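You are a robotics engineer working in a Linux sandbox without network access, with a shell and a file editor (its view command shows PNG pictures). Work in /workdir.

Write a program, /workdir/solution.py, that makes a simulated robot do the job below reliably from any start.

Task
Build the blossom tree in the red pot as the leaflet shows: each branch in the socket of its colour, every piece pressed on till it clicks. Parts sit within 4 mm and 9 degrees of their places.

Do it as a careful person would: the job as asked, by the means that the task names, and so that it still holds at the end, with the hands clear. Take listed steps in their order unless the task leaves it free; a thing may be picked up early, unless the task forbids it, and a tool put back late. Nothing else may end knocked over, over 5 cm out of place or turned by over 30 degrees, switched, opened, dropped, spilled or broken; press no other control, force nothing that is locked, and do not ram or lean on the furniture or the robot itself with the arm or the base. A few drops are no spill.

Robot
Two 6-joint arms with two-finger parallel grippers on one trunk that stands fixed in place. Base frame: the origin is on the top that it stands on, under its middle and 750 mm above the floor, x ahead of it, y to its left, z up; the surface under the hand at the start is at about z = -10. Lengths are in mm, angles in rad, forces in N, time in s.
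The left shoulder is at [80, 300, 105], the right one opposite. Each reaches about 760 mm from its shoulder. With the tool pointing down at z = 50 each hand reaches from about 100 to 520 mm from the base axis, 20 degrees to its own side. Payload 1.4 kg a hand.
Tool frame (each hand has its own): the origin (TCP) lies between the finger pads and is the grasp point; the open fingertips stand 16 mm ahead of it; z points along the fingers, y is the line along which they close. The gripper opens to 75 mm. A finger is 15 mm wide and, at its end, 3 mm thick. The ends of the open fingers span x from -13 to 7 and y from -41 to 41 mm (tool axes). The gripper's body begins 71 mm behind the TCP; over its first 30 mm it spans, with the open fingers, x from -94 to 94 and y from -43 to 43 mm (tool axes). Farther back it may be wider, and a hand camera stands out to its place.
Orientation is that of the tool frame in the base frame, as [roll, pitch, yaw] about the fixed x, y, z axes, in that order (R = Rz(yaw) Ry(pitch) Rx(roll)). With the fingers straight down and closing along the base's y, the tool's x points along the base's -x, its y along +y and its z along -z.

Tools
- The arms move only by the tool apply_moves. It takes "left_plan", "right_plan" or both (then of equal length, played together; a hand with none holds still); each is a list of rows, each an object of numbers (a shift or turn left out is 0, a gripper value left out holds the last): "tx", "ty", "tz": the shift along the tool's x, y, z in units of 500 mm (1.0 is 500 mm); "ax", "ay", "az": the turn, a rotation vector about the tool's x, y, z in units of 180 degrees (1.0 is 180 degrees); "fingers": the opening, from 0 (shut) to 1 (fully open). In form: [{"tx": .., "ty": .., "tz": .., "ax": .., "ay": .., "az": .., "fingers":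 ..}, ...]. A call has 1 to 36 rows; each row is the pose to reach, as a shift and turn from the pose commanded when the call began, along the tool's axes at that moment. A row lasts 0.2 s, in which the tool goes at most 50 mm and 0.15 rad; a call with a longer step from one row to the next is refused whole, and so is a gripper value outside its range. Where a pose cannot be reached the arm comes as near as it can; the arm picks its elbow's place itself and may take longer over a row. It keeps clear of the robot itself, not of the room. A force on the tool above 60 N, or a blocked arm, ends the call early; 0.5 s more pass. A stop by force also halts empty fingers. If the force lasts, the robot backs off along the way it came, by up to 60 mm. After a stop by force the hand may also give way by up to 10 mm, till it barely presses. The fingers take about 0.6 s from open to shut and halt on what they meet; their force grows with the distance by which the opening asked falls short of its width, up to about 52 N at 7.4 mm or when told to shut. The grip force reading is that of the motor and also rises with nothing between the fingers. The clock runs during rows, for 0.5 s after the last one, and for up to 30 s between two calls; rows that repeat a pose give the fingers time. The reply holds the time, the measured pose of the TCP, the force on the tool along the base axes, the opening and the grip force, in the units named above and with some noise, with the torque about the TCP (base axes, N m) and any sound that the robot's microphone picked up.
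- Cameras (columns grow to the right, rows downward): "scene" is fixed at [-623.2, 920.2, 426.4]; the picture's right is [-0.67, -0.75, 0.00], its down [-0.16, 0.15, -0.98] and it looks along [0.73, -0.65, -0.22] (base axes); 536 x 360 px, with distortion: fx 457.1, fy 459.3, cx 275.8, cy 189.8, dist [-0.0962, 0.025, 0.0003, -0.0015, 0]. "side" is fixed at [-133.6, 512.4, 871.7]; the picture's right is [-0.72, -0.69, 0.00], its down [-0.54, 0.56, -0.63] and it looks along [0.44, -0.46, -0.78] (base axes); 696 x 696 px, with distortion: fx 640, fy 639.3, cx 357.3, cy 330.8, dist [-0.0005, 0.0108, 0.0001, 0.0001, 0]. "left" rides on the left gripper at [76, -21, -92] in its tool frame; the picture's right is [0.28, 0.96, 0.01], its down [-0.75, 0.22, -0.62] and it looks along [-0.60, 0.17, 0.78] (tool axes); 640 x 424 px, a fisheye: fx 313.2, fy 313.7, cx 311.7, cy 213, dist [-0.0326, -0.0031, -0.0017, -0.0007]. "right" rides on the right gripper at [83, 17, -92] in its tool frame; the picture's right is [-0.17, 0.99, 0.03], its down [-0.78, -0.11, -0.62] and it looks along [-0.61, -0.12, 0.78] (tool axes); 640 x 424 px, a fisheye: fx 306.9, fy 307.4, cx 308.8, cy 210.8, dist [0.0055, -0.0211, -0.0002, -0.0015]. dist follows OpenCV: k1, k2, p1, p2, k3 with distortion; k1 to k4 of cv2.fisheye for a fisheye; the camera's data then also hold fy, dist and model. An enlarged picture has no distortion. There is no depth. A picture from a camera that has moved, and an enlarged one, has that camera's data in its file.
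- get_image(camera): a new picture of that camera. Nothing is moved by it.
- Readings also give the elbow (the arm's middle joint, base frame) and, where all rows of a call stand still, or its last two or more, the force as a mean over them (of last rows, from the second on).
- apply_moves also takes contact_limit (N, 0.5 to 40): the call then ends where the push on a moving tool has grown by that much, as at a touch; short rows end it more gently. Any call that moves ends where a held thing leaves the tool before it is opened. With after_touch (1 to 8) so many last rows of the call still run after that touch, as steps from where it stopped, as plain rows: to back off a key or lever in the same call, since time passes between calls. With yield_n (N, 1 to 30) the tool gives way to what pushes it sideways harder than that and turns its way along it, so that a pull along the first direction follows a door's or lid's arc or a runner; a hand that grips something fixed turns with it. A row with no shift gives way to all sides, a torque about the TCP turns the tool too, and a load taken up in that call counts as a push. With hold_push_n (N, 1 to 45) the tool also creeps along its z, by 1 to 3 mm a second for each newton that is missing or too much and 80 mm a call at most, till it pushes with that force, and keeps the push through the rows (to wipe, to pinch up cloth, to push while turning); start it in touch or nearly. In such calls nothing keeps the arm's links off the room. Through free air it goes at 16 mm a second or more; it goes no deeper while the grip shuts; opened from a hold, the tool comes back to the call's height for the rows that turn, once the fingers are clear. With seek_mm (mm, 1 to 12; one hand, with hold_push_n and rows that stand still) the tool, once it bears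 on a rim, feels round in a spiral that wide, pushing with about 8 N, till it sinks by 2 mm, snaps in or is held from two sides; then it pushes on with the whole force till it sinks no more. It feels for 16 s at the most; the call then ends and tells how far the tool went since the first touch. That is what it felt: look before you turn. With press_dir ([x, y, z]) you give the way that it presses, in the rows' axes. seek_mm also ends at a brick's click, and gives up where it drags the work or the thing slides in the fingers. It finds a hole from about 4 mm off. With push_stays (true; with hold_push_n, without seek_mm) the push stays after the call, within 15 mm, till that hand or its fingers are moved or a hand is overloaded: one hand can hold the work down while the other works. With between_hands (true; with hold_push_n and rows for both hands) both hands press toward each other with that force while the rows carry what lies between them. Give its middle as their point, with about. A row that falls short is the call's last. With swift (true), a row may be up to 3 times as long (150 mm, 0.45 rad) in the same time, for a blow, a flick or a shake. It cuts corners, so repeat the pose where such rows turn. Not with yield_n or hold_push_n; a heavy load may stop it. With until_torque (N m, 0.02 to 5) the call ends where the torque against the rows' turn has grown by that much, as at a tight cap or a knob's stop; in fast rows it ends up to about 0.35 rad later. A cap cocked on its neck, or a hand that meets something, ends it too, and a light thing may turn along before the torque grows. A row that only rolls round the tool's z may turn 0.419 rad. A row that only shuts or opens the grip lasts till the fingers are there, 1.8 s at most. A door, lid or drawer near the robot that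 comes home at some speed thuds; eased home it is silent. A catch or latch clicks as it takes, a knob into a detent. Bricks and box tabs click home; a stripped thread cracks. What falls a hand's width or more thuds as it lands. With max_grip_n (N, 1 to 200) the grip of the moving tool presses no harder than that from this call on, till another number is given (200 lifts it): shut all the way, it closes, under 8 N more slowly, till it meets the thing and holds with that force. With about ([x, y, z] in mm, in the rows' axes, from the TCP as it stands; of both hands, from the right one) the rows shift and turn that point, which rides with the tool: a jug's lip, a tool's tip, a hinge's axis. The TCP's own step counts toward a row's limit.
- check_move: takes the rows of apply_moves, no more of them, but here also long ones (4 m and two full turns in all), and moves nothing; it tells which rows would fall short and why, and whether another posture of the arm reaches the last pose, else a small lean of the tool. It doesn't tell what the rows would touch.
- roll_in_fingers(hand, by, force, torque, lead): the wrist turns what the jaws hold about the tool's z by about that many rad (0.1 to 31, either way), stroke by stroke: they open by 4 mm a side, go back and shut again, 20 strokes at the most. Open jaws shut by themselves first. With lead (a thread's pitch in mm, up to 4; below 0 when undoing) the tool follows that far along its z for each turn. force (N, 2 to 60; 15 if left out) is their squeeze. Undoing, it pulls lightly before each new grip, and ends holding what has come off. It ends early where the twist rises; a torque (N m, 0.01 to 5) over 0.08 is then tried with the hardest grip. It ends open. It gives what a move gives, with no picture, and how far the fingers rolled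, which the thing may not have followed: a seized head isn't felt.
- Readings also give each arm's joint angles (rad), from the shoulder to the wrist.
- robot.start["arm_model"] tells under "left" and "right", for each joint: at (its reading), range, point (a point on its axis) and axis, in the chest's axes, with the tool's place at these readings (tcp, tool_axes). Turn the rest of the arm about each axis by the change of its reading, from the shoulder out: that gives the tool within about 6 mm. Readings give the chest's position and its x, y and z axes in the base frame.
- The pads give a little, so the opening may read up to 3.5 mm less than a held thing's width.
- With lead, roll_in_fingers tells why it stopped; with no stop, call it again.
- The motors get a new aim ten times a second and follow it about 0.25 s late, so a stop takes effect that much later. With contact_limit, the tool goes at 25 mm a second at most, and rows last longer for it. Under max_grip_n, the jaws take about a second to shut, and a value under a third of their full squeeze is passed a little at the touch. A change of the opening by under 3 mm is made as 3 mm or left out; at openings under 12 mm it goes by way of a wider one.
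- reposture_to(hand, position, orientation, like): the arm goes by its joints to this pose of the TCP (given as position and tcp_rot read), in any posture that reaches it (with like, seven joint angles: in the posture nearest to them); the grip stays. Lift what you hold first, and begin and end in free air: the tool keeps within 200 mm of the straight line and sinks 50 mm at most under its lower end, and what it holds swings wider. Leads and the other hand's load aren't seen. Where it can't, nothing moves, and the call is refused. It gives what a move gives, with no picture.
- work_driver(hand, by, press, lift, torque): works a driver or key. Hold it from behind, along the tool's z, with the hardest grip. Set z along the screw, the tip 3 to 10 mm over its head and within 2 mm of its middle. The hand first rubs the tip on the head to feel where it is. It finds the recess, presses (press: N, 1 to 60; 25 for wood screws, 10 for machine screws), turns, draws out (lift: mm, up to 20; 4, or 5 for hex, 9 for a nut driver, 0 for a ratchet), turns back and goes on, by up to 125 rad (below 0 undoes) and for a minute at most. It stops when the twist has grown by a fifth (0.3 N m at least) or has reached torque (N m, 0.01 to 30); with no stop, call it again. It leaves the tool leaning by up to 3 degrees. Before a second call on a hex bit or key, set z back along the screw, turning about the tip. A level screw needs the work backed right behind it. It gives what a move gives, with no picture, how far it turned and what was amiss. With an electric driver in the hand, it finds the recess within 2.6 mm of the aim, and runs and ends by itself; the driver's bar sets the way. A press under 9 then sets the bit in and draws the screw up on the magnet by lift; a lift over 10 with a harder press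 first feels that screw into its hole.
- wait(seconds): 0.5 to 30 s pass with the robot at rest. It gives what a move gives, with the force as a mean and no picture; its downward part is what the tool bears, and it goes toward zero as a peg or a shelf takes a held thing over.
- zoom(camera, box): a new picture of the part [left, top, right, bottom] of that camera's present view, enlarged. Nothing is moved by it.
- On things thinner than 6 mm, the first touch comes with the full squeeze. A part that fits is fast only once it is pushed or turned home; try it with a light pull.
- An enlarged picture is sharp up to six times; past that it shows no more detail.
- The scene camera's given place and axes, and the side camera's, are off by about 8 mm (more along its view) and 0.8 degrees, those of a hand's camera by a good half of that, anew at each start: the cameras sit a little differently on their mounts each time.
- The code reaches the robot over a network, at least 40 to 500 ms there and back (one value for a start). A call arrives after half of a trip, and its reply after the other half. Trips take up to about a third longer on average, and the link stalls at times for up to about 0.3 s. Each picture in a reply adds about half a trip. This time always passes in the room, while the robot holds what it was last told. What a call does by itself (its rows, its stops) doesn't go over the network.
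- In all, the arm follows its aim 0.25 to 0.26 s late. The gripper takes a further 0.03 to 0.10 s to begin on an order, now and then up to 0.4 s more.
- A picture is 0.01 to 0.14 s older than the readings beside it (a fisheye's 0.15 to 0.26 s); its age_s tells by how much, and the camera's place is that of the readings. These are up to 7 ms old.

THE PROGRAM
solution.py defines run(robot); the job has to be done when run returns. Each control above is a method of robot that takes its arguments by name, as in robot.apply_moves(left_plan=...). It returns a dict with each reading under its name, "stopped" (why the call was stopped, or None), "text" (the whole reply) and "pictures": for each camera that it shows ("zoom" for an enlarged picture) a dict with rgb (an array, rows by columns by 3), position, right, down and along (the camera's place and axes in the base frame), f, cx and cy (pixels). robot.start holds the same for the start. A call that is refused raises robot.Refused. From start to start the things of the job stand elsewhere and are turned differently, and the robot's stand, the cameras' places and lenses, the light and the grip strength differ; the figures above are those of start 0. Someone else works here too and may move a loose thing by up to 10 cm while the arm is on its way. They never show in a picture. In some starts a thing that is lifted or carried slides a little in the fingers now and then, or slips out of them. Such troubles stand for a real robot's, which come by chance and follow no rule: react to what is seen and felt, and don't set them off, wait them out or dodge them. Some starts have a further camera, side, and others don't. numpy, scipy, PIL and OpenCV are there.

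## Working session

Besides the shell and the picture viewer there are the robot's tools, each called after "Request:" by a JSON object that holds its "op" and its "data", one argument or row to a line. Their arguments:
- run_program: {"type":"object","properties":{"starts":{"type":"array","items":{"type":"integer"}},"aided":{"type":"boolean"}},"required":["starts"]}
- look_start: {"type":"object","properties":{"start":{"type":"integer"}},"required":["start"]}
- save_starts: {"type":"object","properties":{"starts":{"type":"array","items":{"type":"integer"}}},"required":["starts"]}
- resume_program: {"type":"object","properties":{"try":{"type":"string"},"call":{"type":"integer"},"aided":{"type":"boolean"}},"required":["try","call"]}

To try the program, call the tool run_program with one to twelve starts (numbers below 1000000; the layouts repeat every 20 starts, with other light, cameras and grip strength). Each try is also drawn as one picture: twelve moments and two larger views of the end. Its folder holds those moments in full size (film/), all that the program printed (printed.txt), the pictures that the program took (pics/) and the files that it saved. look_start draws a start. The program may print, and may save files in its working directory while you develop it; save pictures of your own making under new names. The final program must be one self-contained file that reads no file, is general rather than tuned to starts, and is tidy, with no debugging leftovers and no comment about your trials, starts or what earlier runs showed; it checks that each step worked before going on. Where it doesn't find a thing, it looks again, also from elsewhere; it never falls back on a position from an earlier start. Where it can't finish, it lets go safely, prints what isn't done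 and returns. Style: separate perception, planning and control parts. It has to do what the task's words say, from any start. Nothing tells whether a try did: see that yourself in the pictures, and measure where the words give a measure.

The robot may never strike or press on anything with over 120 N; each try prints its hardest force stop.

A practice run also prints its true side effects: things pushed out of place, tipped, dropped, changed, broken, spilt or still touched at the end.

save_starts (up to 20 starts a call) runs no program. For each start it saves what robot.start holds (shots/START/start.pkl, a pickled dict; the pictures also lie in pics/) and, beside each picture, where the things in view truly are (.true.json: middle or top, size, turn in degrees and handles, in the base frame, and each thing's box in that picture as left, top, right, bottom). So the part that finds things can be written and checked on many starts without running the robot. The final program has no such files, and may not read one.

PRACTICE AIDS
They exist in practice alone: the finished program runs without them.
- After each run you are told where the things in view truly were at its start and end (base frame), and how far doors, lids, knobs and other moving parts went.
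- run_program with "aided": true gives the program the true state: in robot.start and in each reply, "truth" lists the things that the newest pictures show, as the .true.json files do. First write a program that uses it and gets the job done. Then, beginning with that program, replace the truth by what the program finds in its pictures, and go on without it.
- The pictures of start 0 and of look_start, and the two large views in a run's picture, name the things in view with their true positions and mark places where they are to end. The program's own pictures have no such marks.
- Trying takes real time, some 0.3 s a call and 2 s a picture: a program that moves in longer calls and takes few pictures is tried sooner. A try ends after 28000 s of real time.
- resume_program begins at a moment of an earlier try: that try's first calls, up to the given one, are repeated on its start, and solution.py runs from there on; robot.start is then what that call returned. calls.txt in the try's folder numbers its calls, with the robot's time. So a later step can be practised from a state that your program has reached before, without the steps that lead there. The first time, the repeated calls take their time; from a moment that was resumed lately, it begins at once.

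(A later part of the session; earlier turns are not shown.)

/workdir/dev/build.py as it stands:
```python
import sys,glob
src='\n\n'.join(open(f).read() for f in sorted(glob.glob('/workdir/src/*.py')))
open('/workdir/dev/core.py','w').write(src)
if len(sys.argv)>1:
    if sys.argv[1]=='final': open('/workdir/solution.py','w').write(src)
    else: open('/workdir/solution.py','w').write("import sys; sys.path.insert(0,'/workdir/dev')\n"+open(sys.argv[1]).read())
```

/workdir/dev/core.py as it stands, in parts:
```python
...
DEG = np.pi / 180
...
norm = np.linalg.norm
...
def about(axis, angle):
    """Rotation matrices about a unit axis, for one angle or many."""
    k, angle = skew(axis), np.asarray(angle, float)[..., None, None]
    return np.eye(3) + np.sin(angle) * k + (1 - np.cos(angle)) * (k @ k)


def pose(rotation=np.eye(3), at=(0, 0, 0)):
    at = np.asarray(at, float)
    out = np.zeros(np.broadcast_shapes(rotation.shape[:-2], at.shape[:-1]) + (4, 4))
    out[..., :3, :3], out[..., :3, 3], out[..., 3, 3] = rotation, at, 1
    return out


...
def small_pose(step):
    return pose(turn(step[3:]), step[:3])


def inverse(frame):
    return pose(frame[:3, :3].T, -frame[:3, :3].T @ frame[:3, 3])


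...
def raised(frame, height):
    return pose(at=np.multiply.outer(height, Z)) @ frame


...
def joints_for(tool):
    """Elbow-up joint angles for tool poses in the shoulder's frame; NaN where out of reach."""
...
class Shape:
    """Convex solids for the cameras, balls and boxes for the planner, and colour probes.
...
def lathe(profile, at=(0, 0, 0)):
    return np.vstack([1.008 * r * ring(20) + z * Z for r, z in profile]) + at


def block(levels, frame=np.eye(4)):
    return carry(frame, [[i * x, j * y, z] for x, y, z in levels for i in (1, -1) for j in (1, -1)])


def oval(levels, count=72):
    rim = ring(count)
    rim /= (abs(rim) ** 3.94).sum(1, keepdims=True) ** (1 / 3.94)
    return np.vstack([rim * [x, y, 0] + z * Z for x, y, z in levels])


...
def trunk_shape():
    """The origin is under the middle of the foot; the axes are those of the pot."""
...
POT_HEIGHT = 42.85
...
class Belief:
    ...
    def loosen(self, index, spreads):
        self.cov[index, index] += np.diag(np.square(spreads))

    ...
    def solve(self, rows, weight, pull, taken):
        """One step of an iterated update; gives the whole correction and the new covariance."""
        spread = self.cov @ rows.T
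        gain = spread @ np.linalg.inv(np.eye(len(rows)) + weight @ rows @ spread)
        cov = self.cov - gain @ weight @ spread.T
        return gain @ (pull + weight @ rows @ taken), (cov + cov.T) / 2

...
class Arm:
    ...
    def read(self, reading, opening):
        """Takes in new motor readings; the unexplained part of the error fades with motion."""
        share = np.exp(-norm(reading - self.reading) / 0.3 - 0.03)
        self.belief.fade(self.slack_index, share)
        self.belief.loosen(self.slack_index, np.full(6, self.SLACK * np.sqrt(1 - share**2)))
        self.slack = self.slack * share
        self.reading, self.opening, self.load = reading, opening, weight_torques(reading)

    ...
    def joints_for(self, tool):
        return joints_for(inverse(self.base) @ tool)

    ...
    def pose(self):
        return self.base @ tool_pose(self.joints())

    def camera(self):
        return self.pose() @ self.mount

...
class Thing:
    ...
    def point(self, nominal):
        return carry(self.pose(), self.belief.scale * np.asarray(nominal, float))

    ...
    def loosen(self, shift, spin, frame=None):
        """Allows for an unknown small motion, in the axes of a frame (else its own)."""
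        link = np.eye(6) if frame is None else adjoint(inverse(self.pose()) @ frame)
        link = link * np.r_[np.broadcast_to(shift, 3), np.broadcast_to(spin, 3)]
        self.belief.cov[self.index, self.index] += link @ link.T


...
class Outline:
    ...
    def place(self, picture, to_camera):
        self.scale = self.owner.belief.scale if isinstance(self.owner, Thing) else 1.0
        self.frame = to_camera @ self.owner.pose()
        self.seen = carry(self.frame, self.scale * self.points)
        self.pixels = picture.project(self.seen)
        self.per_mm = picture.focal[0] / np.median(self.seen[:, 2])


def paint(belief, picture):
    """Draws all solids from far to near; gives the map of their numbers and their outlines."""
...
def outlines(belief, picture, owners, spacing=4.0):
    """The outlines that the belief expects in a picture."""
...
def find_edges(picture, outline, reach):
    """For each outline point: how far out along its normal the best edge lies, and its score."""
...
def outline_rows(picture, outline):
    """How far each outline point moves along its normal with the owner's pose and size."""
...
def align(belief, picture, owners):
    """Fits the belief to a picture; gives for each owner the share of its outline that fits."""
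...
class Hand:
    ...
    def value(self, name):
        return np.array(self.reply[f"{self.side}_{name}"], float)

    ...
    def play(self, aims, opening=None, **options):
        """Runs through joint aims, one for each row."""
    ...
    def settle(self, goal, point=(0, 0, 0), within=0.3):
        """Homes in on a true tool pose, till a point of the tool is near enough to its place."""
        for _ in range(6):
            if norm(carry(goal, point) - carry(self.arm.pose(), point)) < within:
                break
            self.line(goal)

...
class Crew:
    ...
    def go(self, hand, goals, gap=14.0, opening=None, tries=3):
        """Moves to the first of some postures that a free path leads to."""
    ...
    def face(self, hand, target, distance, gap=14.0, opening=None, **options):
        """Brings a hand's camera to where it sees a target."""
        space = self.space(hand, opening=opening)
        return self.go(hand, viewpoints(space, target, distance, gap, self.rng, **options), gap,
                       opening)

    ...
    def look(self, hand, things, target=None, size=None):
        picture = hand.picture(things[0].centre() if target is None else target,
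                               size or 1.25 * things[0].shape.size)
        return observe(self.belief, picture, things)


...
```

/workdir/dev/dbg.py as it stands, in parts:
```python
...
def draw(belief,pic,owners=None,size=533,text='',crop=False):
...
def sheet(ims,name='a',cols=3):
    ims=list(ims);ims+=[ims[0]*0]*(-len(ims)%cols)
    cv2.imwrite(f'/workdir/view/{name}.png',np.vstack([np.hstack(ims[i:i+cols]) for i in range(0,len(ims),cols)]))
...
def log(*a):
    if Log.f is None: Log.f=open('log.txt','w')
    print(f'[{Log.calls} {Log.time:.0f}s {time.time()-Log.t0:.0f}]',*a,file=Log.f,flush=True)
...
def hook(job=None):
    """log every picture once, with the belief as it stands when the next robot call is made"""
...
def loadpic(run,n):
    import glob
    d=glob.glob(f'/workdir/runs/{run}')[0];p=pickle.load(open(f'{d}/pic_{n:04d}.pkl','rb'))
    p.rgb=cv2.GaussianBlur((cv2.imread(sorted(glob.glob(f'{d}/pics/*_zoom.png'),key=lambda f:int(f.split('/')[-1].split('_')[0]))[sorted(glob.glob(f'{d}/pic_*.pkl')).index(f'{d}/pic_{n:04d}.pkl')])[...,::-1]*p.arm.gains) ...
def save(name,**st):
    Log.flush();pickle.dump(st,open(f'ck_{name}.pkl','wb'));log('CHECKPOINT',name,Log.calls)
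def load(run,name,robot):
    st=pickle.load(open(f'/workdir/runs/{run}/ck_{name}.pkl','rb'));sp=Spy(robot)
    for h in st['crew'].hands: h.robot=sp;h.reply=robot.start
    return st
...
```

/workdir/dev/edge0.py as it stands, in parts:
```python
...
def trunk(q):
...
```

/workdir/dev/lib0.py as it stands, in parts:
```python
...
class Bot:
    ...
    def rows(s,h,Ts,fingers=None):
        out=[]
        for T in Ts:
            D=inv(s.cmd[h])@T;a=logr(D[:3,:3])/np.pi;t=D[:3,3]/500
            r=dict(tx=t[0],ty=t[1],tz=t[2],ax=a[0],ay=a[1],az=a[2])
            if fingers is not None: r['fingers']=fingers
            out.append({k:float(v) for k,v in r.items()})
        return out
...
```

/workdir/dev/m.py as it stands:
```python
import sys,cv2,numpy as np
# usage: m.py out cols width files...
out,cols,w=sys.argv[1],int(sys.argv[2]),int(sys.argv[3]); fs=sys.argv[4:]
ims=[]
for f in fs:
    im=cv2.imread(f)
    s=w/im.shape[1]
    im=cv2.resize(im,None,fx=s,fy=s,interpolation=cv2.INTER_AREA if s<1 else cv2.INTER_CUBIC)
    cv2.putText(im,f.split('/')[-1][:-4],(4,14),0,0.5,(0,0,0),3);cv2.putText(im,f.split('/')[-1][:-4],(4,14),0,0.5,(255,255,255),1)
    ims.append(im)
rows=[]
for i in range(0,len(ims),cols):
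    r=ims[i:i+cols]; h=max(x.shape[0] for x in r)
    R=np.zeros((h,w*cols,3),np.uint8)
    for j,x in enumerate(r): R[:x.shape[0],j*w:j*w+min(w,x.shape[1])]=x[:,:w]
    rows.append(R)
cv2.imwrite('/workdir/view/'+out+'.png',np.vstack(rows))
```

View /workdir/view/a.png

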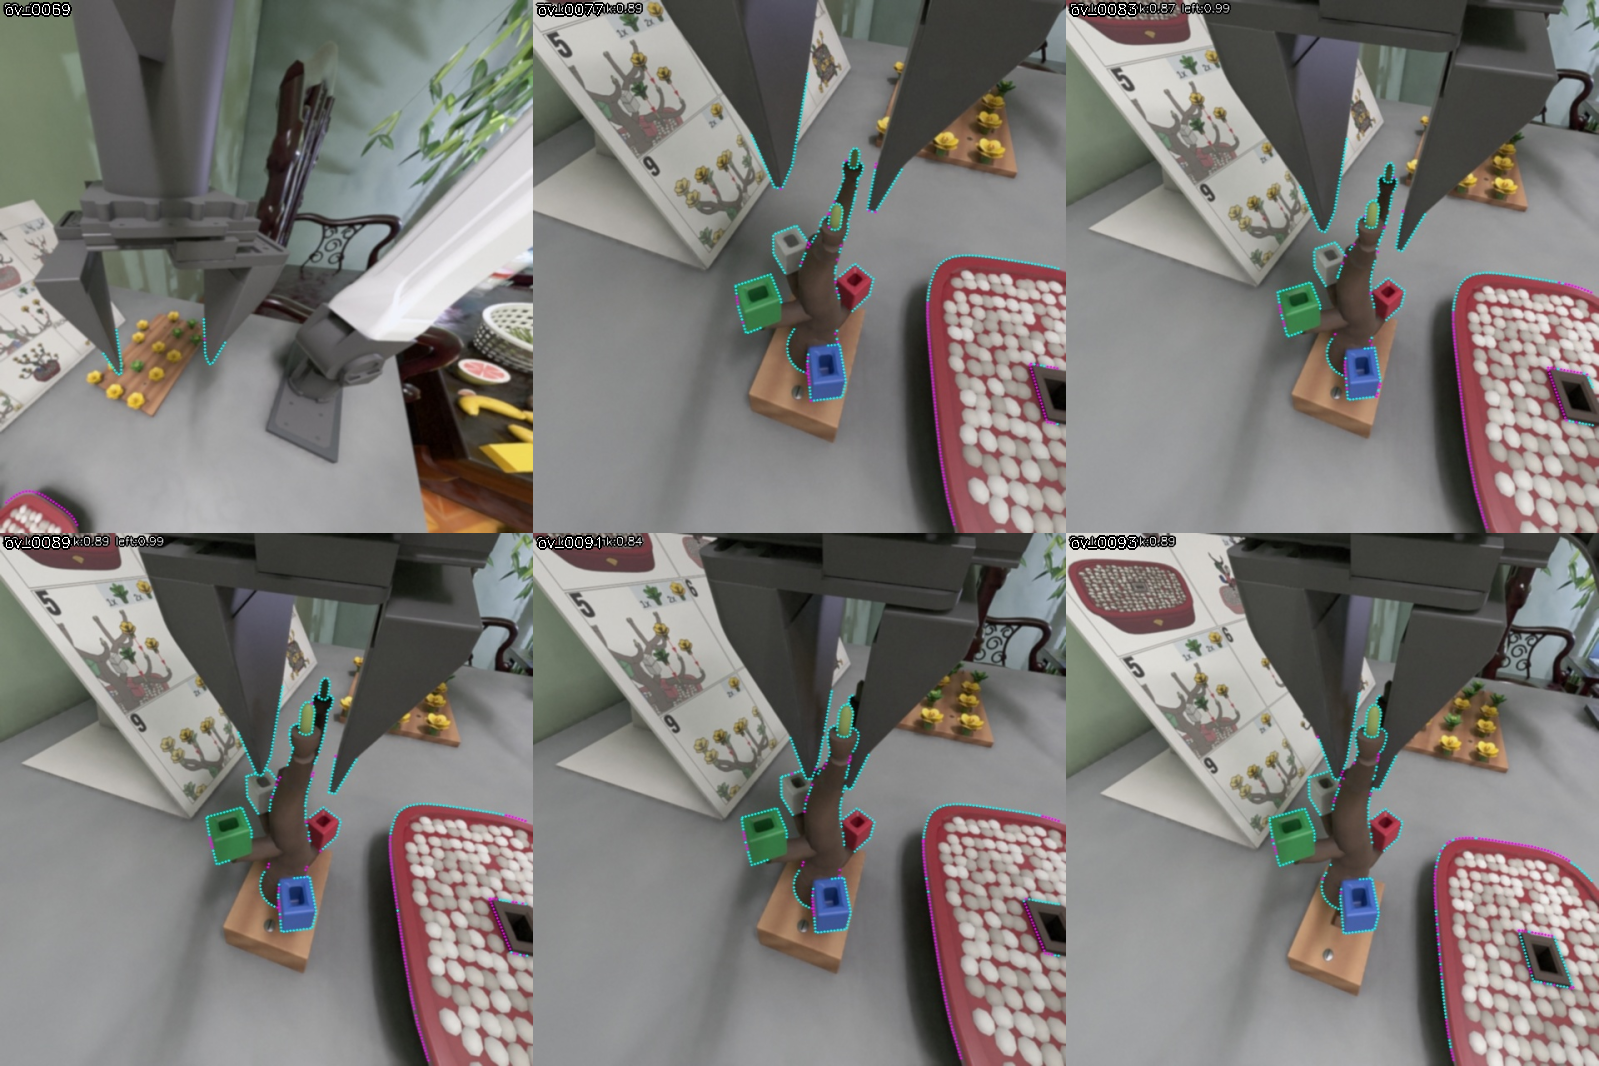

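```bash
cd /workdir/dev; cat > e2.py <<'E'
from dbg import *
def run(robot):
    hook();st=load('015_start0','lifted',robot);crew=st['crew'];B=crew.belief;L,R=crew.hands;pot,trunk=st['pot'],st['trunk']
    a0=R.aim.copy();D=[]
    def rec(): D.append((R.aim-a0,R.arm.reading-a0,R.value('joint angles'),R.reply['time'],R.value('position')))
    for k in range(3): R.play([R.aim]*3);rec()
    for d in list(np.arange(0,1.01,.05))+[1,1,1]+list(np.arange(1,-.3,-.05)):
        R.play([a0+d*DEG]);rec()
    for k in range(3): R.play([R.aim]*5);rec()
    pickle.dump(D,open('stair.pkl','wb'))
    # peg from the side
    goal=raised(pot.pose(),32)@inverse(trunk.local)
    log(crew.go(L,[L.arm.joints_for(goal)],10));L.settle(goal)
    crew.look(L,[trunk,pot],pot.point((0,0,40)),200)
    for az in (70,120):
        log(crew.face(R,pot.point((0,0,20)),(170,240),20,cost=lambda q,d:norm(d-about(Z,az*DEG)@[.95,0,-.3],axis=1)))
        crew.look(R,[trunk,pot],pot.point((0,0,50)),220)
        crew.look(R,[trunk,pot],pot.point((0,0,25)),70)
    save('over',**st);log('end')
E
python3 build.py e2.py
```

```text
(no output)
```

Request:
{"op": "resume_program", "data": {
  "try": "015_start0",
  "call": 93
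}}

```text
start 0: the program ran to its end; ended at 253 s after 70 calls; force stops 0; side effects: bt trunk is still touched; picture: runs/016_start0/film.png
truly, at the start (base frame, mm): tree trunk middle [414.0, 143.0, 73.0], turned -88.0 degrees; red banded branch middle [276.0, 419.0, 30.0], turned -60.0 degrees; blue banded branch middle [373.0, 289.0, 30.0], turned 67.0 degrees; white banded branch middle [369.0, 429.0, 30.0], turned -136.0 degrees; green banded branch middle [280.0, 294.0, 30.0], turned 140.0 degrees; yellow blossom middle [305.0, -120.0, 11.0], turned -82.0 degrees; yellow blossom middle [405.0, -253.0, 11.0], turned -94.0 degrees; yellow blossom middle [298.0, -240.0, 11.0], turned -99.0 degrees; yellow blossom middle [371.0, -357.0, 11.0], turned -71.0 degrees; green leaf sprig middle [280.0, -304.0, 11.0], turned -97.0 degrees; yellow blossom middle [414.0, -118.0, 11.0], turned -102.0 degrees; yellow blossom middle [305.0, -185.0, 11.0], turned -88.0 degrees; green leaf sprig middle [330.0, -307.0, 11.0], turned -79.0 degrees; yellow blossom middle [342.0, -247.0, 11.0], turned -94.0 degrees; yellow blossom middle [426.0, -294.0, 11.0], turned -78.0 degrees; green leaf sprig middle [352.0, -183.0, 11.0], turned -91.0 degrees
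truly, at the end (base frame, mm): tree trunk middle [286.0, 131.0, 125.0], turned -80.0 degrees; red banded branch middle [276.0, 419.0, 30.0], turned -60.0 degrees; blue banded branch middle [373.0, 289.0, 30.0], turned 67.0 degrees; white banded branch middle [369.0, 429.0, 30.0], turned -136.0 degrees; green banded branch middle [280.0, 294.0, 30.0], turned 140.0 degrees; yellow blossom middle [305.0, -120.0, 11.0], turned -82.0 degrees; yellow blossom middle [405.0, -253.0, 11.0], turned -94.0 degrees; yellow blossom middle [298.0, -240.0, 11.0], turned -99.0 degrees; yellow blossom middle [371.0, -357.0, 11.0], turned -71.0 degrees; green leaf sprig middle [280.0, -304.0, 11.0], turned -97.0 degrees; yellow blossom middle [414.0, -118.0, 11.0], turned -102.0 degrees; yellow blossom middle [305.0, -185.0, 11.0], turned -88.0 degrees; green leaf sprig middle [330.0, -307.0, 11.0], turned -79.0 degrees; yellow blossom middle [342.0, -247.0, 11.0], turned -94.0 degrees; yellow blossom middle [426.0, -294.0, 11.0], turned -78.0 degrees; green leaf sprig middle [352.0, -183.0, 11.0], turned -91.0 degrees
```

```bash
cd /workdir/dev; R=$(ls -d ../runs/016*); cat $R/log.txt | cut -c1-260; python3 m.py a 3 533 $(ls $R/ov* | tail -n 6); python3 - <<E
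from dbg import *
D=pickle.load(open('$R/stair.pkl','rb'))
for a,r,j,t,p in D: print('%.1f %5.2f'%(t,a[0]/DEG),r/DEG)
E
```

```text
[0 0s 87] start
[57 232s 142] True
[64 240s 150] see 64 left trunk:0.48 pot:0.95  s=1.0029
[65 246s 155] True
[66 246s 157] see 66 right trunk:0.72  s=1.0027
[67 246s 159] see 67 right trunk:0.65 pot:0.41  s=1.0023
[68 252s 163] True
[69 252s 165] see 69 right trunk:0.81 pot:0.57  s=1.0022
[70 252s 167] see 70 right trunk:0.69 pot:0.50  s=1.0019
[70 252s 167] CHECKPOINT over 70
[70 252s 167] end
171.5  0.00 [-0.27  0.55 -0.42  0.06 -0.03 -0.54]
172.8  0.00 [-0.27  0.55 -0.42  0.06 -0.03 -0.54]
174.2  0.00 [-0.27  0.55 -0.42  0.06 -0.03 -0.54]
175.2  0.00 [-0.27  0.55 -0.42  0.06 -0.03 -0.54]
176.2  0.05 [-0.27  0.55 -0.42  0.06 -0.03 -0.54]
177.2  0.10 [-0.08  0.36 -0.04 -0.01  0.04 -0.34]
178.1  0.15 [ 0.09  0.32 -0.08  0.05 -0.07  0.33]
179.1  0.20 [-0.01  0.31  0.19 -0.03  0.03  0.42]
180.1  0.25 [ 0.25  0.28  0.24 -0.06 -0.04  0.49]
181.1  0.30 [0.24 0.39 0.22 0.2  0.2  0.34]
182.1  0.35 [0.22 0.39 0.27 0.16 0.21 0.32]
183.0  0.40 [0.08 0.49 0.25 0.37 0.42 0.38]
184.0  0.45 [0.09 0.48 0.3  0.33 0.44 0.27]
185.0  0.50 [0.09 0.48 0.3  0.33 0.44 0.27]
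186.0  0.55 [0.29 0.5  0.62 0.27 0.4  0.46]
187.0  0.60 [0.47 0.64 0.64 0.45 0.36 0.62]
188.1  0.65 [0.49 0.65 0.65 0.43 0.36 0.65]
189.1  0.70 [0.43 0.88 0.67 0.47 0.63 0.72]
190.1  0.75 [0.47 0.93 0.65 0.5  0.64 0.65]
191.1  0.80 [0.45 0.91 0.66 0.51 0.64 0.63]
192.0  0.85 [0.56 0.92 0.73 0.65 0.78 0.87]
193.0  0.90 [0.52 0.92 0.73 0.65 0.78 0.83]
194.0  0.95 [0.52 0.92 0.73 0.65 0.78 0.83]
194.9  1.00 [0.38 0.91 1.1  0.48 1.02 0.76]
195.9  1.00 [0.57 0.88 1.09 0.51 0.89 0.88]
196.8  1.00 [0.57 0.88 1.09 0.51 0.89 0.88]
197.8  1.00 [0.57 0.88 1.09 0.51 0.89 0.88]
198.7  1.00 [0.57 0.88 1.09 0.51 0.89 0.88]
199.7  0.95 [0.57 0.88 1.09 0.51 0.89 0.88]
200.6  0.90 [0.67 1.01 0.97 0.73 0.88 0.85]
201.6  0.85 [0.59 0.99 0.96 0.69 0.88 0.89]
202.6  0.80 [0.67 0.98 0.97 0.69 0.87 0.97]
203.6  0.75 [0.53 1.06 0.83 0.71 0.9  0.72]
204.6  0.70 [0.77 0.98 0.82 0.5  0.6  0.87]
205.6  0.65 [0.71 1.   0.8  0.5  0.61 0.82]
206.5  0.60 [0.54 1.02 0.64 0.53 0.63 0.71]
207.5  0.55 [0.54 1.02 0.64 0.53 0.63 0.71]
208.6  0.50 [0.43 1.03 0.46 0.53 0.46 0.7 ]
209.6  0.45 [0.52 0.9  0.5  0.39 0.43 0.57]
210.6  0.40 [0.31 0.82 0.43 0.31 0.52 0.38]
211.6  0.35 [0.23 0.81 0.38 0.32 0.42 0.28]
212.5  0.30 [0.23 0.67 0.33 0.39 0.42 0.29]
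213.5  0.25 [0.38 0.63 0.31 0.33 0.08 0.27]
214.4  0.20 [0.38 0.63 0.31 0.33 0.08 0.27]
215.4  0.15 [-0.03  0.4   0.25  0.07  0.31  0.09]
216.4  0.10 [-0.05  0.38  0.26  0.07  0.31  0.06]
217.3  0.05 [ 0.07  0.32  0.25  0.01 -0.04  0.08]
218.4  0.00 [ 0.07  0.32  0.25  0.01 -0.04  0.08]
219.7 -0.05 [-0.12  0.28 -0.05  0.08  0.1   0.03]
220.7 -0.10 [-0.17  0.22 -0.08  0.05 -0.   -0.03]
221.6 -0.15 [-0.39  0.22 -0.06  0.03  0.01 -0.14]
222.6 -0.20 [-0.41  0.24 -0.05  0.01  0.04 -0.26]
223.7 -0.25 [-0.31 -0.08 -0.13 -0.12 -0.19 -0.19]
225.4 -0.25 [-0.31 -0.08 -0.13 -0.12 -0.19 -0.19]
227.2 -0.25 [-0.31 -0.08 -0.13 -0.12 -0.19 -0.19]
229.0 -0.25 [-0.31 -0.08 -0.13 -0.12 -0.19 -0.19]
```

View /workdir/view/a.png

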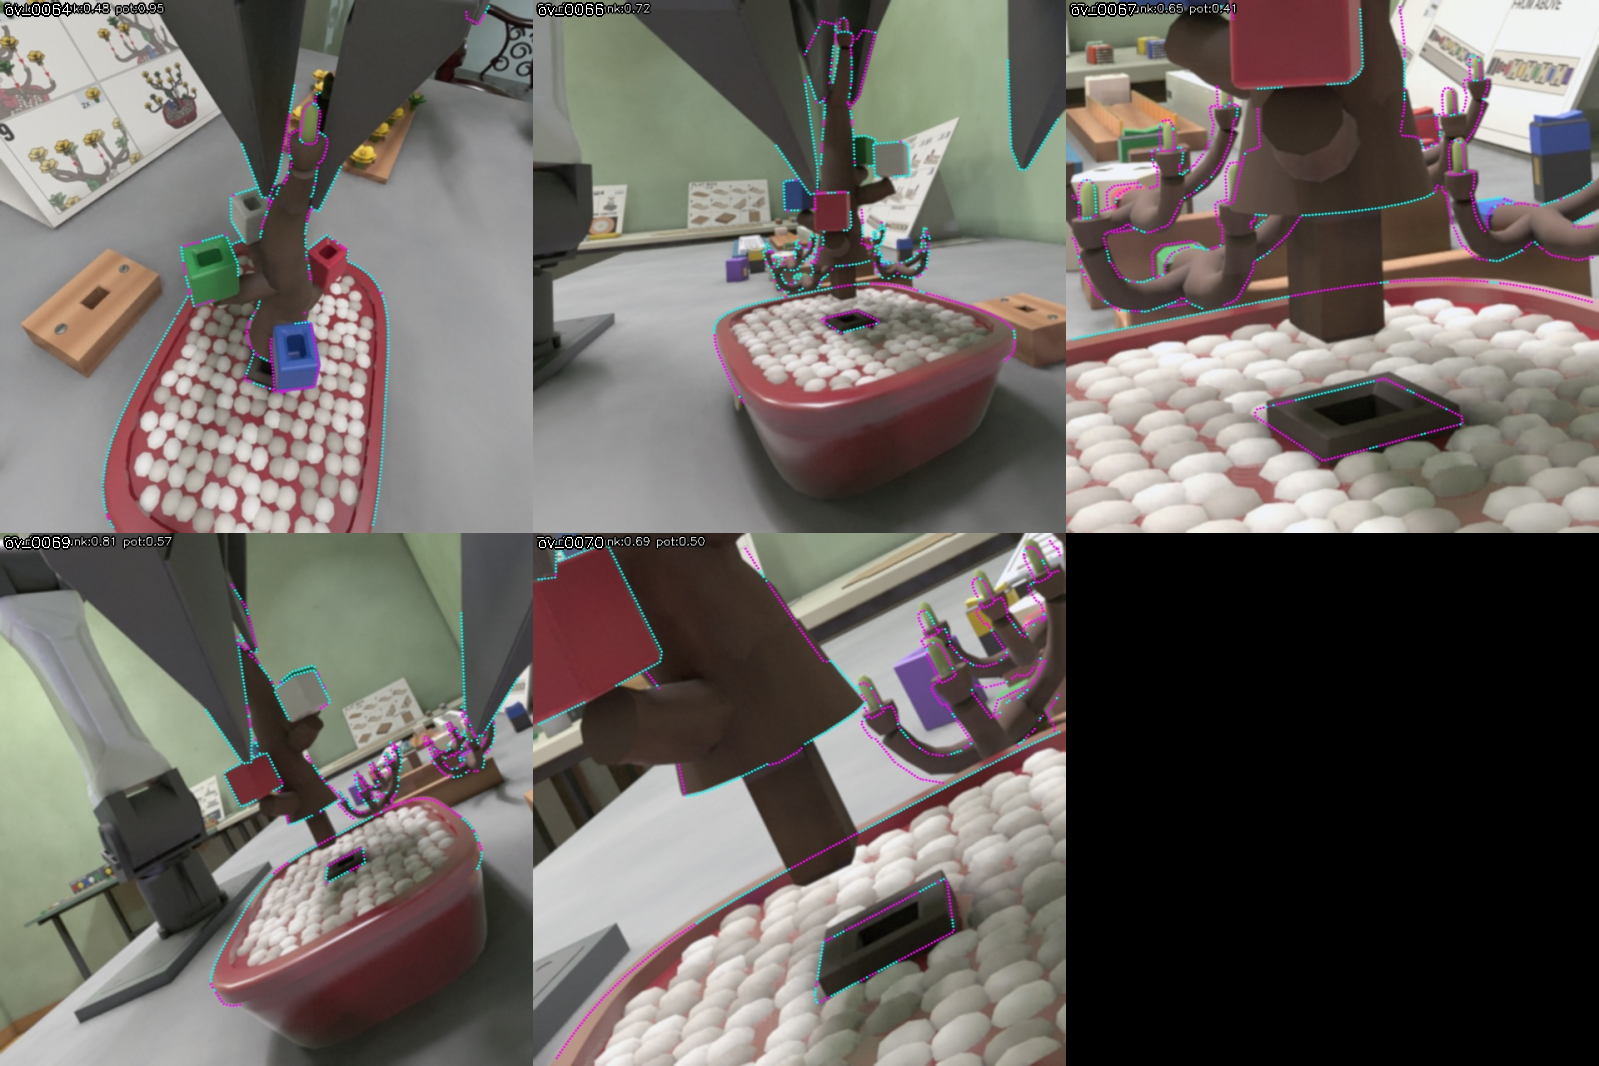

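```bash
cd /workdir/dev; sed -n 16,98p edge0.py; grep -n "HUES\|^def like" -A3 lib0.py | head -30
```

```text
# class: mean log(R/G), log(B/G), spreads
COL={'bark':(.36,-.30,.16,.2),'pin':(-.1,-.85,.15,.35),'red':(1.5,.1,.6,.5),'blue':(-.6,.9,.45,.45),'green':(-.9,-.75,.45,.45),'white':(.03,-.05,.12,.15),'finger':(.05,0,.2,.2),'stem':(-.4,-.7,.35,.4),'yellow':(.3,-2,.2,.9),'leaf':(-.7,-1,.5,.6),'pot':(1.4,0,.6,.5),'dark':(.2,-.25,.25,.3)}
def like(c,cls):
    m=COL[cls];c=np.log(c+3);return np.exp(-.5*(((c[...,0]-c[...,1]-m[0])/m[2])**2+((c[...,2]-c[...,1]-m[1])/m[3])**2)/2)
def outline(p,C,solids,step=5):
    """solids: list of (cls, world pts). returns samples (ia,ib,t,normal,cls)"""
    H,W=p['rgb'].shape[:2];Ci=inv(C);lab=np.full((H,W),-1,np.int32);off=np.cumsum([0]+[len(s[1]) for s in solids]);hs={}
    Ys=[app(Ci,s[1]) for s in solids];dep=np.array([np.linalg.norm(Y.mean(0)) for Y in Ys])
    for i in np.argsort(-dep):
        if Ys[i][:,2].min()<5: continue
        u=proj(p,Ys[i])
        if (u.max(0)<0).any() or (u.min(0)>[W,H]).any(): continue
        h=cv2.convexHull(u.astype(np.float32),returnPoints=False)[:,0];hs[i]=(h,u[h])
        cv2.fillConvexPoly(lab,np.round(u[h]*16).astype(np.int32),int(i),shift=4)
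    names=np.array([s[0] for s in solids]+['']);out=[];dep=np.r_[dep,1e9]
    for i,(h,u) in hs.items():
        if solids[i][0].split('#')[0] not in COL: continue
        e=np.roll(u,-1,0)-u;l=np.linalg.norm(e,axis=1)+1e-9;cum=np.r_[0,np.cumsum(l)];s=np.arange(step/2,cum[-1],step);k=np.searchsorted(cum,s)-1
        if not len(s): continue
        t=(s-cum[k])/l[k];x=u[k]+e[k]*t[:,None];n=np.c_[e[k,1],-e[k,0]]/l[k,None]
        ok=(x>6).all(1)&(x<[W-7,H-7]).all(1);k,t,x,n=k[ok],t[ok],x[ok],n[ok]
        at=lambda d:lab[tuple(np.round(x+d*n).astype(int).T[::-1])]
        ok=(at(-1.2)==i)&(names[at(1.5)]!=names[i])&(names[at(4)]!=names[i])&(dep[at(2)]>dep[i])
        out+=[(off[i]+h[a],off[i]+h[(a+1)%len(h)],b,c,solids[i][0].split('#')[0]) for a,b,c in zip(k[ok],t[ok],n[ok])]
    if not out: return None
    return [np.array(x) for x in zip(*out)]
def search(p,x,n,cls,L):
    if 'sm' not in p: p['sm']=cv2.GaussianBlur(p['rgb'].astype(np.float32),(0,0),.7)
    ts=np.arange(-L-3,L+3.01,.5);g=(x[:,None]+ts[None,:,None]*n[:,None]).astype(np.float32);tn=n[:,None,::-1]*[1,-1]
    I=np.mean([cv2.remap(p['sm'],(g+o*tn).astype(np.float32),None,cv2.INTER_LINEAR,borderMode=cv2.BORDER_REPLICATE) for o in(-1.5,0,1.5)],0)
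    d=I[:,8:-4]-I[:,4:-8];m=d.mean(2,keepdims=True);G=np.sqrt(m[...,0]**2+3*((d-m)**2).sum(2))
    a=np.zeros(G.shape);b=a.copy()
    for c in set(cls): i=cls==c;k=like(I[i],c);a[i]=k[:,2:-10];b[i]=k[:,10:-2]
    ts=ts[6:-6];S=G/(G+8)*a*(1-.6*np.minimum(b/(a+1e-9),1))*np.exp(-.5*(ts/L)**2)
    pk=np.zeros(G.shape,bool);pk[:,1:-1]=(G[:,1:-1]>=G[:,:-2])&(G[:,1:-1]>G[:,2:]);S*=pk
    j=np.clip(S.argmax(1),1,len(ts)-2);r=np.arange(len(j));g0,g1,g2=G[r,j-1],G[r,j],G[r,j+1]
    return ts[j]+.5*np.clip(.5*(g0-g2)/(g0-2*g1+g2-1e-9),-.5,.5),S[r,j]
def dpose(d): return pose(rv(d[3:]),d[:3])
def flat(prm): return np.concatenate([np.ravel(np.array(v,float)) for v in prm.values()])
def unflat(prm,v):
    o={};i=0
    for k,x in prm.items(): x=np.array(x,float);o[k]=v[i:i+x.size].reshape(x.shape);i+=x.size
    return o
def fit(build,prm,sig,views,ranges,vs=(.3,.002),verbose=True):
    """build(prm)-> {scene: solids}; views: dict(p,C,scene,group)"""
    v=flat(prm);v0=v.copy();sg=flat({k:np.broadcast_to(sig.get(k,sig['*']),np.shape(x)) for k,x in prm.items()});free=np.nonzero(sg>0)[0];nf=len(free)
    groups=sorted({w['group'] for w in views});D=np.zeros((len(groups),6))
    for w in views: D[groups.index(w['group'])]=w.get('d',0)
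    pts=lambda v:{s:np.vstack([x[1] for x in so]) for s,so in build(unflat(prm,v)).items()}
    for mm in ranges:
        S=build(unflat(prm,v));X=pts(v);dX={s:np.zeros(x.shape+(nf,),np.float32) for s,x in X.items()}
        for a,i in enumerate(free):
            w=v.copy();w[i]+=1e-4
            for s,x in pts(w).items(): dX[s][...,a]=(x-X[s])/1e-4
        pr=np.r_[sg[free],np.tile([vs[0]]*3+[vs[1]]*3,len(groups))];Hh=np.diag(1/pr**2);g=-np.r_[(v-v0)[free],D.ravel()]/pr**2;al=[]
        for w in views:
            p=w['p'];gi=groups.index(w['group']);C=w['C']@dpose(D[gi]);o=outline(p,C,S[w['scene']]);w['o']=None
            if o is None: continue
            ia,ib,t,n,cls=o;x=X[w['scene']];Y=app(inv(C),x[ia]+(x[ib]-x[ia])*t[:,None]);u=proj(p,Y)
            ppm=p['f']/np.median(np.linalg.norm(Y,axis=1));L=max(2.5,mm*ppm);r,s=search(p,u,n,cls,L);w['o']=(u,n,r,s)
            A=np.stack([((proj(p,Y+e*1e-3)-u)*n).sum(1)/1e-3 for e in np.eye(3)],1)
            d=dX[w['scene']];J=np.c_[np.einsum('ij,ijk->ik',A@C[:3,:3].T,d[ia]+(d[ib]-d[ia])*t[:,None,None]),-A,np.cross(A,Y)]
            wt=(s>.08)*np.minimum(s/.3,1)/(1+(r/(.4*L))**2)**2/max(1,L/4)**2/2
            ix=np.r_[np.arange(nf),nf+6*gi+np.arange(6)];Hh[np.ix_(ix,ix)]+=J.T@(J*wt[:,None]);g[ix]+=J.T@(wt*r);al.append(np.where(s>.08,abs(r),99))
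        st=np.linalg.solve(Hh,g);v[free]+=st[:nf];D+=st[nf:].reshape(-1,6);al=np.concatenate(al)
        if verbose: print(mm,len(al),'med',np.round(np.median(al),2),'<1px',np.round((al<1).mean(),2),end=' | ')
    for w in views: w['d']=D[groups.index(w['group'])]
    print('view sd',D.std(0)*[1,1,1,57,57,57])
    return unflat(prm,v)
def overlay(ws,name,cols=3,size=533,crop=True):
    ims=[]
    for w in ws:
        im=w['p']['rgb'][...,::-1];H,W=im.shape[:2];x0,y0,sd=0,0,max(H,W)
        if w['o'] is not None and crop:
            u=w['o'][0];lo,hi=u.min(0)-15,u.max(0)+15;sd=(hi-lo).max();x0,y0=(lo+hi)/2-sd/2
        k=size/sd;im=cv2.warpAffine(im,np.array([[k,0,-k*x0],[0,k,-k*y0]]),(size,size),flags=cv2.INTER_CUBIC)
        im=(255*(im/255)**.75).astype(np.uint8)
        if w['o'] is not None:
            for u,n,r,s in zip(*w['o']):
                cv2.circle(im,tuple(np.round((u-[x0,y0])*k*16).astype(int)),14,(255,255,0) if s>.08 and abs(r)<1.2 else (255,0,255),-1,cv2.LINE_AA,4)
        cv2.putText(im,str(w.get('name',w['group'])),(4,16),0,.6,(255,255,255),1);ims.append(im)
    ims+=[ims[0]*0]*(-len(ims)%cols)
    cv2.imwrite(f'/workdir/view/{name}.png',np.vstack([np.hstack(ims[i:i+cols]) for i in range(0,len(ims),cols)]))
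```

```bash
cd /workdir/dev; cat > fitn.py <<'E'
from dbg import *
from scipy.spatial import cKDTree
import glob
def flat(prm): return np.concatenate([np.ravel(np.array(v,float)) for v in prm.values()])
def unflat(prm,v):
    o={};i=0
    for k,x in prm.items(): x=np.array(x,float);o[k]=v[i:i+x.size].reshape(x.shape);i+=x.size
    return o
def get(p,name): return [t for t in p.arm.belief.things if t.name==name][0]
def fit(build,prm,sig,views,ranges,vs=(2,.02)):
    """views: (picture, thing)"""
    v=flat(prm);v0=v.copy();sg=flat({k:np.broadcast_to(sig.get(k,sig.get('*',0)),np.shape(x)) for k,x in prm.items()});free=np.nonzero(sg>0)[0];nf=len(free)
    D=np.zeros((len(views),6));vs=np.r_[np.broadcast_to(vs[0],3),np.broadcast_to(vs[1],3)]
    for mm in ranges:
        S=build(unflat(prm,v));dX=np.zeros(S.points.shape+(nf,));kd=cKDTree(S.points)
        for a,i in enumerate(free):
            w=v.copy();w[i]+=1e-4;dX[...,a]=(build(unflat(prm,w)).points-S.points)/1e-4
        pr=np.r_[sg[free],np.tile(vs,len(views))];H=np.diag(1/pr**2);g=-np.r_[(v-v0)[free],D.ravel()]/pr**2;al=[]
        for gi,(p,t) in enumerate(views):
            B=t.belief;t.shape=S;p.arm.read(p.reading,p.opening);os_=outlines(B,p,[t])
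            if not os_: continue
            o=os_[0];o.place(p,inverse(p.arm.camera()));rows=outline_rows(p,o)
            hv=[s[3][:,2:5]/s[3][:,5:] for s in paint(B,p)[1] if s[1] is t];a=np.vstack(hv);b=np.vstack([np.roll(h,-1,0) for h in hv]);e=b-a
            tt=np.clip(((o.points[:,None]-a)*e).sum(2)/((e*e).sum(1)+1e-12),0,1);k=norm(a+tt[...,None]*e-o.points[:,None],axis=2).argmin(1);tt=tt[np.arange(len(k)),k][:,None,None]
            d=dX[kd.query(a[k])[1]]*(1-tt)+dX[kd.query(b[k])[1]]*tt
            L=max(2.5,mm*o.per_mm);r,s=find_edges(p,o,L)
            J=np.c_[np.einsum('ij,ijk->ik',rows[:,:3]*B.scale,d),rows[:,:6]]
            wt=(s>.08)*np.minimum(s/.3,1)/(1+(r/(.4*L))**2)**2/max(1,L/4)**2/2
            ix=np.r_[np.arange(nf),nf+6*gi+np.arange(6)];H[np.ix_(ix,ix)]+=J.T@(J*wt[:,None]);g[ix]+=J.T@(wt*r);al.append(np.where(s>.08,abs(r),99))
        st=np.linalg.solve(H,g);v[free]+=st[:nf];D+=st[nf:].reshape(-1,6);al=np.concatenate(al)
        for (p,t),x in zip(views,st[nf:].reshape(-1,6)): t.local=t.local@small_pose(x)
        print(mm,len(al),'med %.2f <1px %.2f'%(np.median(al),(al<1).mean()),end=' | ')
    print('\nview mean',D.mean(0)*[1,1,1,57,57,57],'sd',D.std(0)*[1,1,1,57,57,57])
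    for p,t in views: t.shape=build(unflat(prm,v))
    return unflat(prm,v)
def show(views,cols=3,size=533): sheet([draw(t.belief,p,[t],size,str(p.n),True) for p,t in views],'a',cols)
E
cat > f3.py <<'E'
from fitn import *
V=[]
for R,ns in (('016_start0',(64,66,67,69,70)),('015_start0',(24,26,28,47,50,52,54,56,58,60)),('013_start18',(24,26,28,33,35,37,39)),('013_start7',(22,24,26,28))):
    for n in ns:
        try: p=loadpic(R,n)
        except Exception as e: print(R,n,e);continue
        t=get(p,'pot');t.loosen(2,.5*DEG);p.arm.read(p.reading,p.opening);align(t.belief,p,[t]);V.append((p,t))
def build(q): return Shape([('red',oval(q['rim'])),('plain',oval([(59.8, 82.9, q['rim'][2,2]+1.2), (49.25, 66.6, -POT_HEIGHT)])),('dark',block([(*q['s'][:2],q['s'][2]),(*q['s'][:2],q['s'][3]),(*(q['s'][:2]+q['s'][3]),0)]))])
f=fit(build,dict(rim=[(61.6, 83.57, -1), (62.76, 84.74, -2), (62.4, 84.37, -7.8)],s=[10.8,13.4,-3,-.4]),dict(rim=[[1,1,2],[1,0,2],[1,1,2]],s=[1,1,2,.3]),V,[3,3,2,2,1.5,1,1,.7,.5,.5,.5],(4,.03))
print(f);show(V[:5]+V[6::3],4,400)
E
python3 f3.py
```

```text
Traceback (most recent call last):
  File "/workdir/dev/f3.py", line 7, in <module>
    t=get(p,'pot');t.loosen(2,.5*DEG);p.arm.read(p.reading,p.opening);align(t.belief,p,[t]);V.append((p,t))
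  File "/workdir/dev/fitn.py", line 9, in get
    def get(p,name): return [t for t in p.arm.belief.things if t.name==name][0]
                            ~~~~~~~~~~~~~~~~~~~~~~~~~~~~~~~~~~~~~~~~~~~~~~~~^^^
IndexError: list index out of range
```

View /workdir/view/a.png

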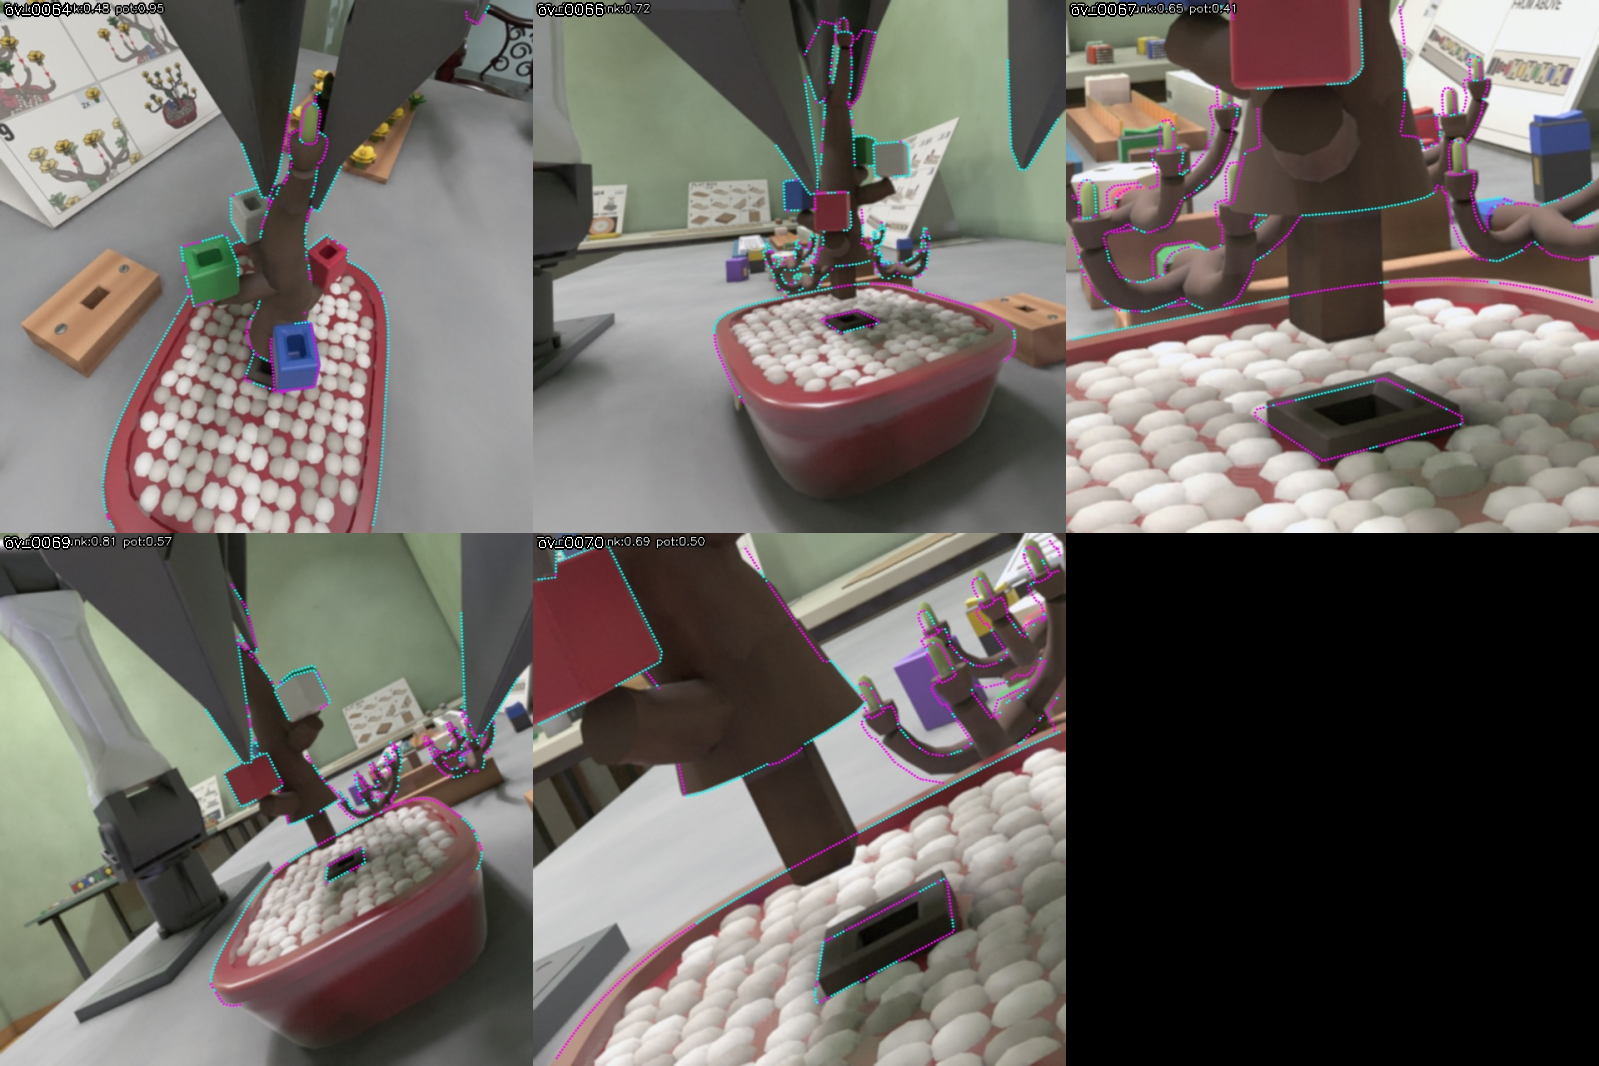

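```bash
cd /workdir/dev; rm -f ../view/a.png; cat > f3.py <<'E'
from fitn import *
V=[]
for R,ns in (('016_start0',(64,)),('015_start0',(24,26,28,47,50,52,54,56,58,60)),('013_start18',(24,26,28,33,35,37,39))):
    for n in ns:
        try: p=loadpic(R,n);t=get(p,'pot')
        except Exception as e: print(R,n,e);continue
        t.loosen(2,.5*DEG);p.arm.read(p.reading,p.opening);align(t.belief,p,[t]);V.append((p,t))
sock=lambda s:('dark',block([(*s[:2],s[2]),(*s[:2],s[3]),(*(s[:2]+s[3]),0)]))
def build(q): return Shape([('red',oval(q['rim'])),('plain',oval([(59.8, 82.9, q['rim'][2,2]+1.2), (49.25, 66.6, -POT_HEIGHT)])),sock(q['s'])])
f=fit(build,dict(rim=[(61.6, 83.57, -1), (62.76, 84.74, -2), (62.4, 84.37, -7.8)],s=[10.4,13.,-3,-.4]),dict(rim=[[1,1,2],[1,0,2],[1,1,2]],s=[1,1,2,.1]),V,[3,3,2,2,1.5,1,1,.7,.5,.5,.5],(4,.03))
print(f)
W=[]
for n in (67,70):
    p=loadpic('016_start0',n);t=get(p,'pot');W.append((p,t))
print(fit(lambda q:Shape([sock(q['s'])]),dict(s=f['s']),dict(s=[1,1,2,.3]),W,[3,3,2,2,1,1,.5,.5,.3,.3],(1.5,.01)))
U=[]
for n in (66,67,69,70):
    p=loadpic('016_start0',n);t=get(p,'trunk');U.append((p,t));t.belief.things.remove(get(p,'pot'))
S0=trunk_shape();so=[(MATERIALS[m],S0.points[a:b]) for m,a,b in zip(S0.materials,S0.starts,S0.starts[1:])];so.pop(10)
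print(fit(lambda q:Shape(so+[('bark',lathe(q['f'])+[*q['o'][2:],0]),('bark',block([(*q['p'][:2],0),(*q['p'][:2],q['p'][2]+q['p'][3]),(*(q['p'][:2]-q['p'][3]),q['p'][2])])+[*q['o'][:2],0])]),dict(f=[(15,0),(13,7.6)],p=[5,7.5,-20,.5],o=[0,0,0,0]),dict(f=[[1,1],[1,0]],p=[1,1,2,.3],o=.3),U,[3,3,2,2,1,1,.5,.5,.3,.3],(1.5,.01)))
show(W+U[1::2]+V[4:12:2],4,400)
E
python3 f3.py | sed 's/.*| \(.*|\)/\1/'
```

```text
0.5 4058 med 0.17 <1px 0.86 | 
view mean [-0.22  0.03  1.35  0.06 -0.18  0.12] sd [0.89 0.29 0.59 0.2  0.82 0.53]
{'rim': array([[62.  , 83.6 , -1.1 ],
       [62.97, 84.74, -2.45],
       [62.36, 84.59, -7.76]]), 's': array([10.47, 12.53, -3.65, -0.37])}
0.3 260 med 99.00 <1px 0.28 | 
view mean [-0.1  -0.04 -0.34 -0.1  -0.04 -0.02] sd [0.15 0.22 0.49 0.03 0.   0.  ]
{'s': array([11.  , 11.65, -2.12, -0.38])}
0.3 966 med 99.00 <1px 0.09 | 
view mean [ 0.08  0.08  0.41 -0.07  0.01  0.04] sd [0.56 0.36 0.29 0.06 0.14 0.04]
{'f': array([[14.93,  0.48],
       [12.93,  7.6 ]]), 'p': array([  4.74,   6.88, -18.73,   0.33]), 'o': array([ 0.06, -0.  ,  0.  ,  0.  ])}
```

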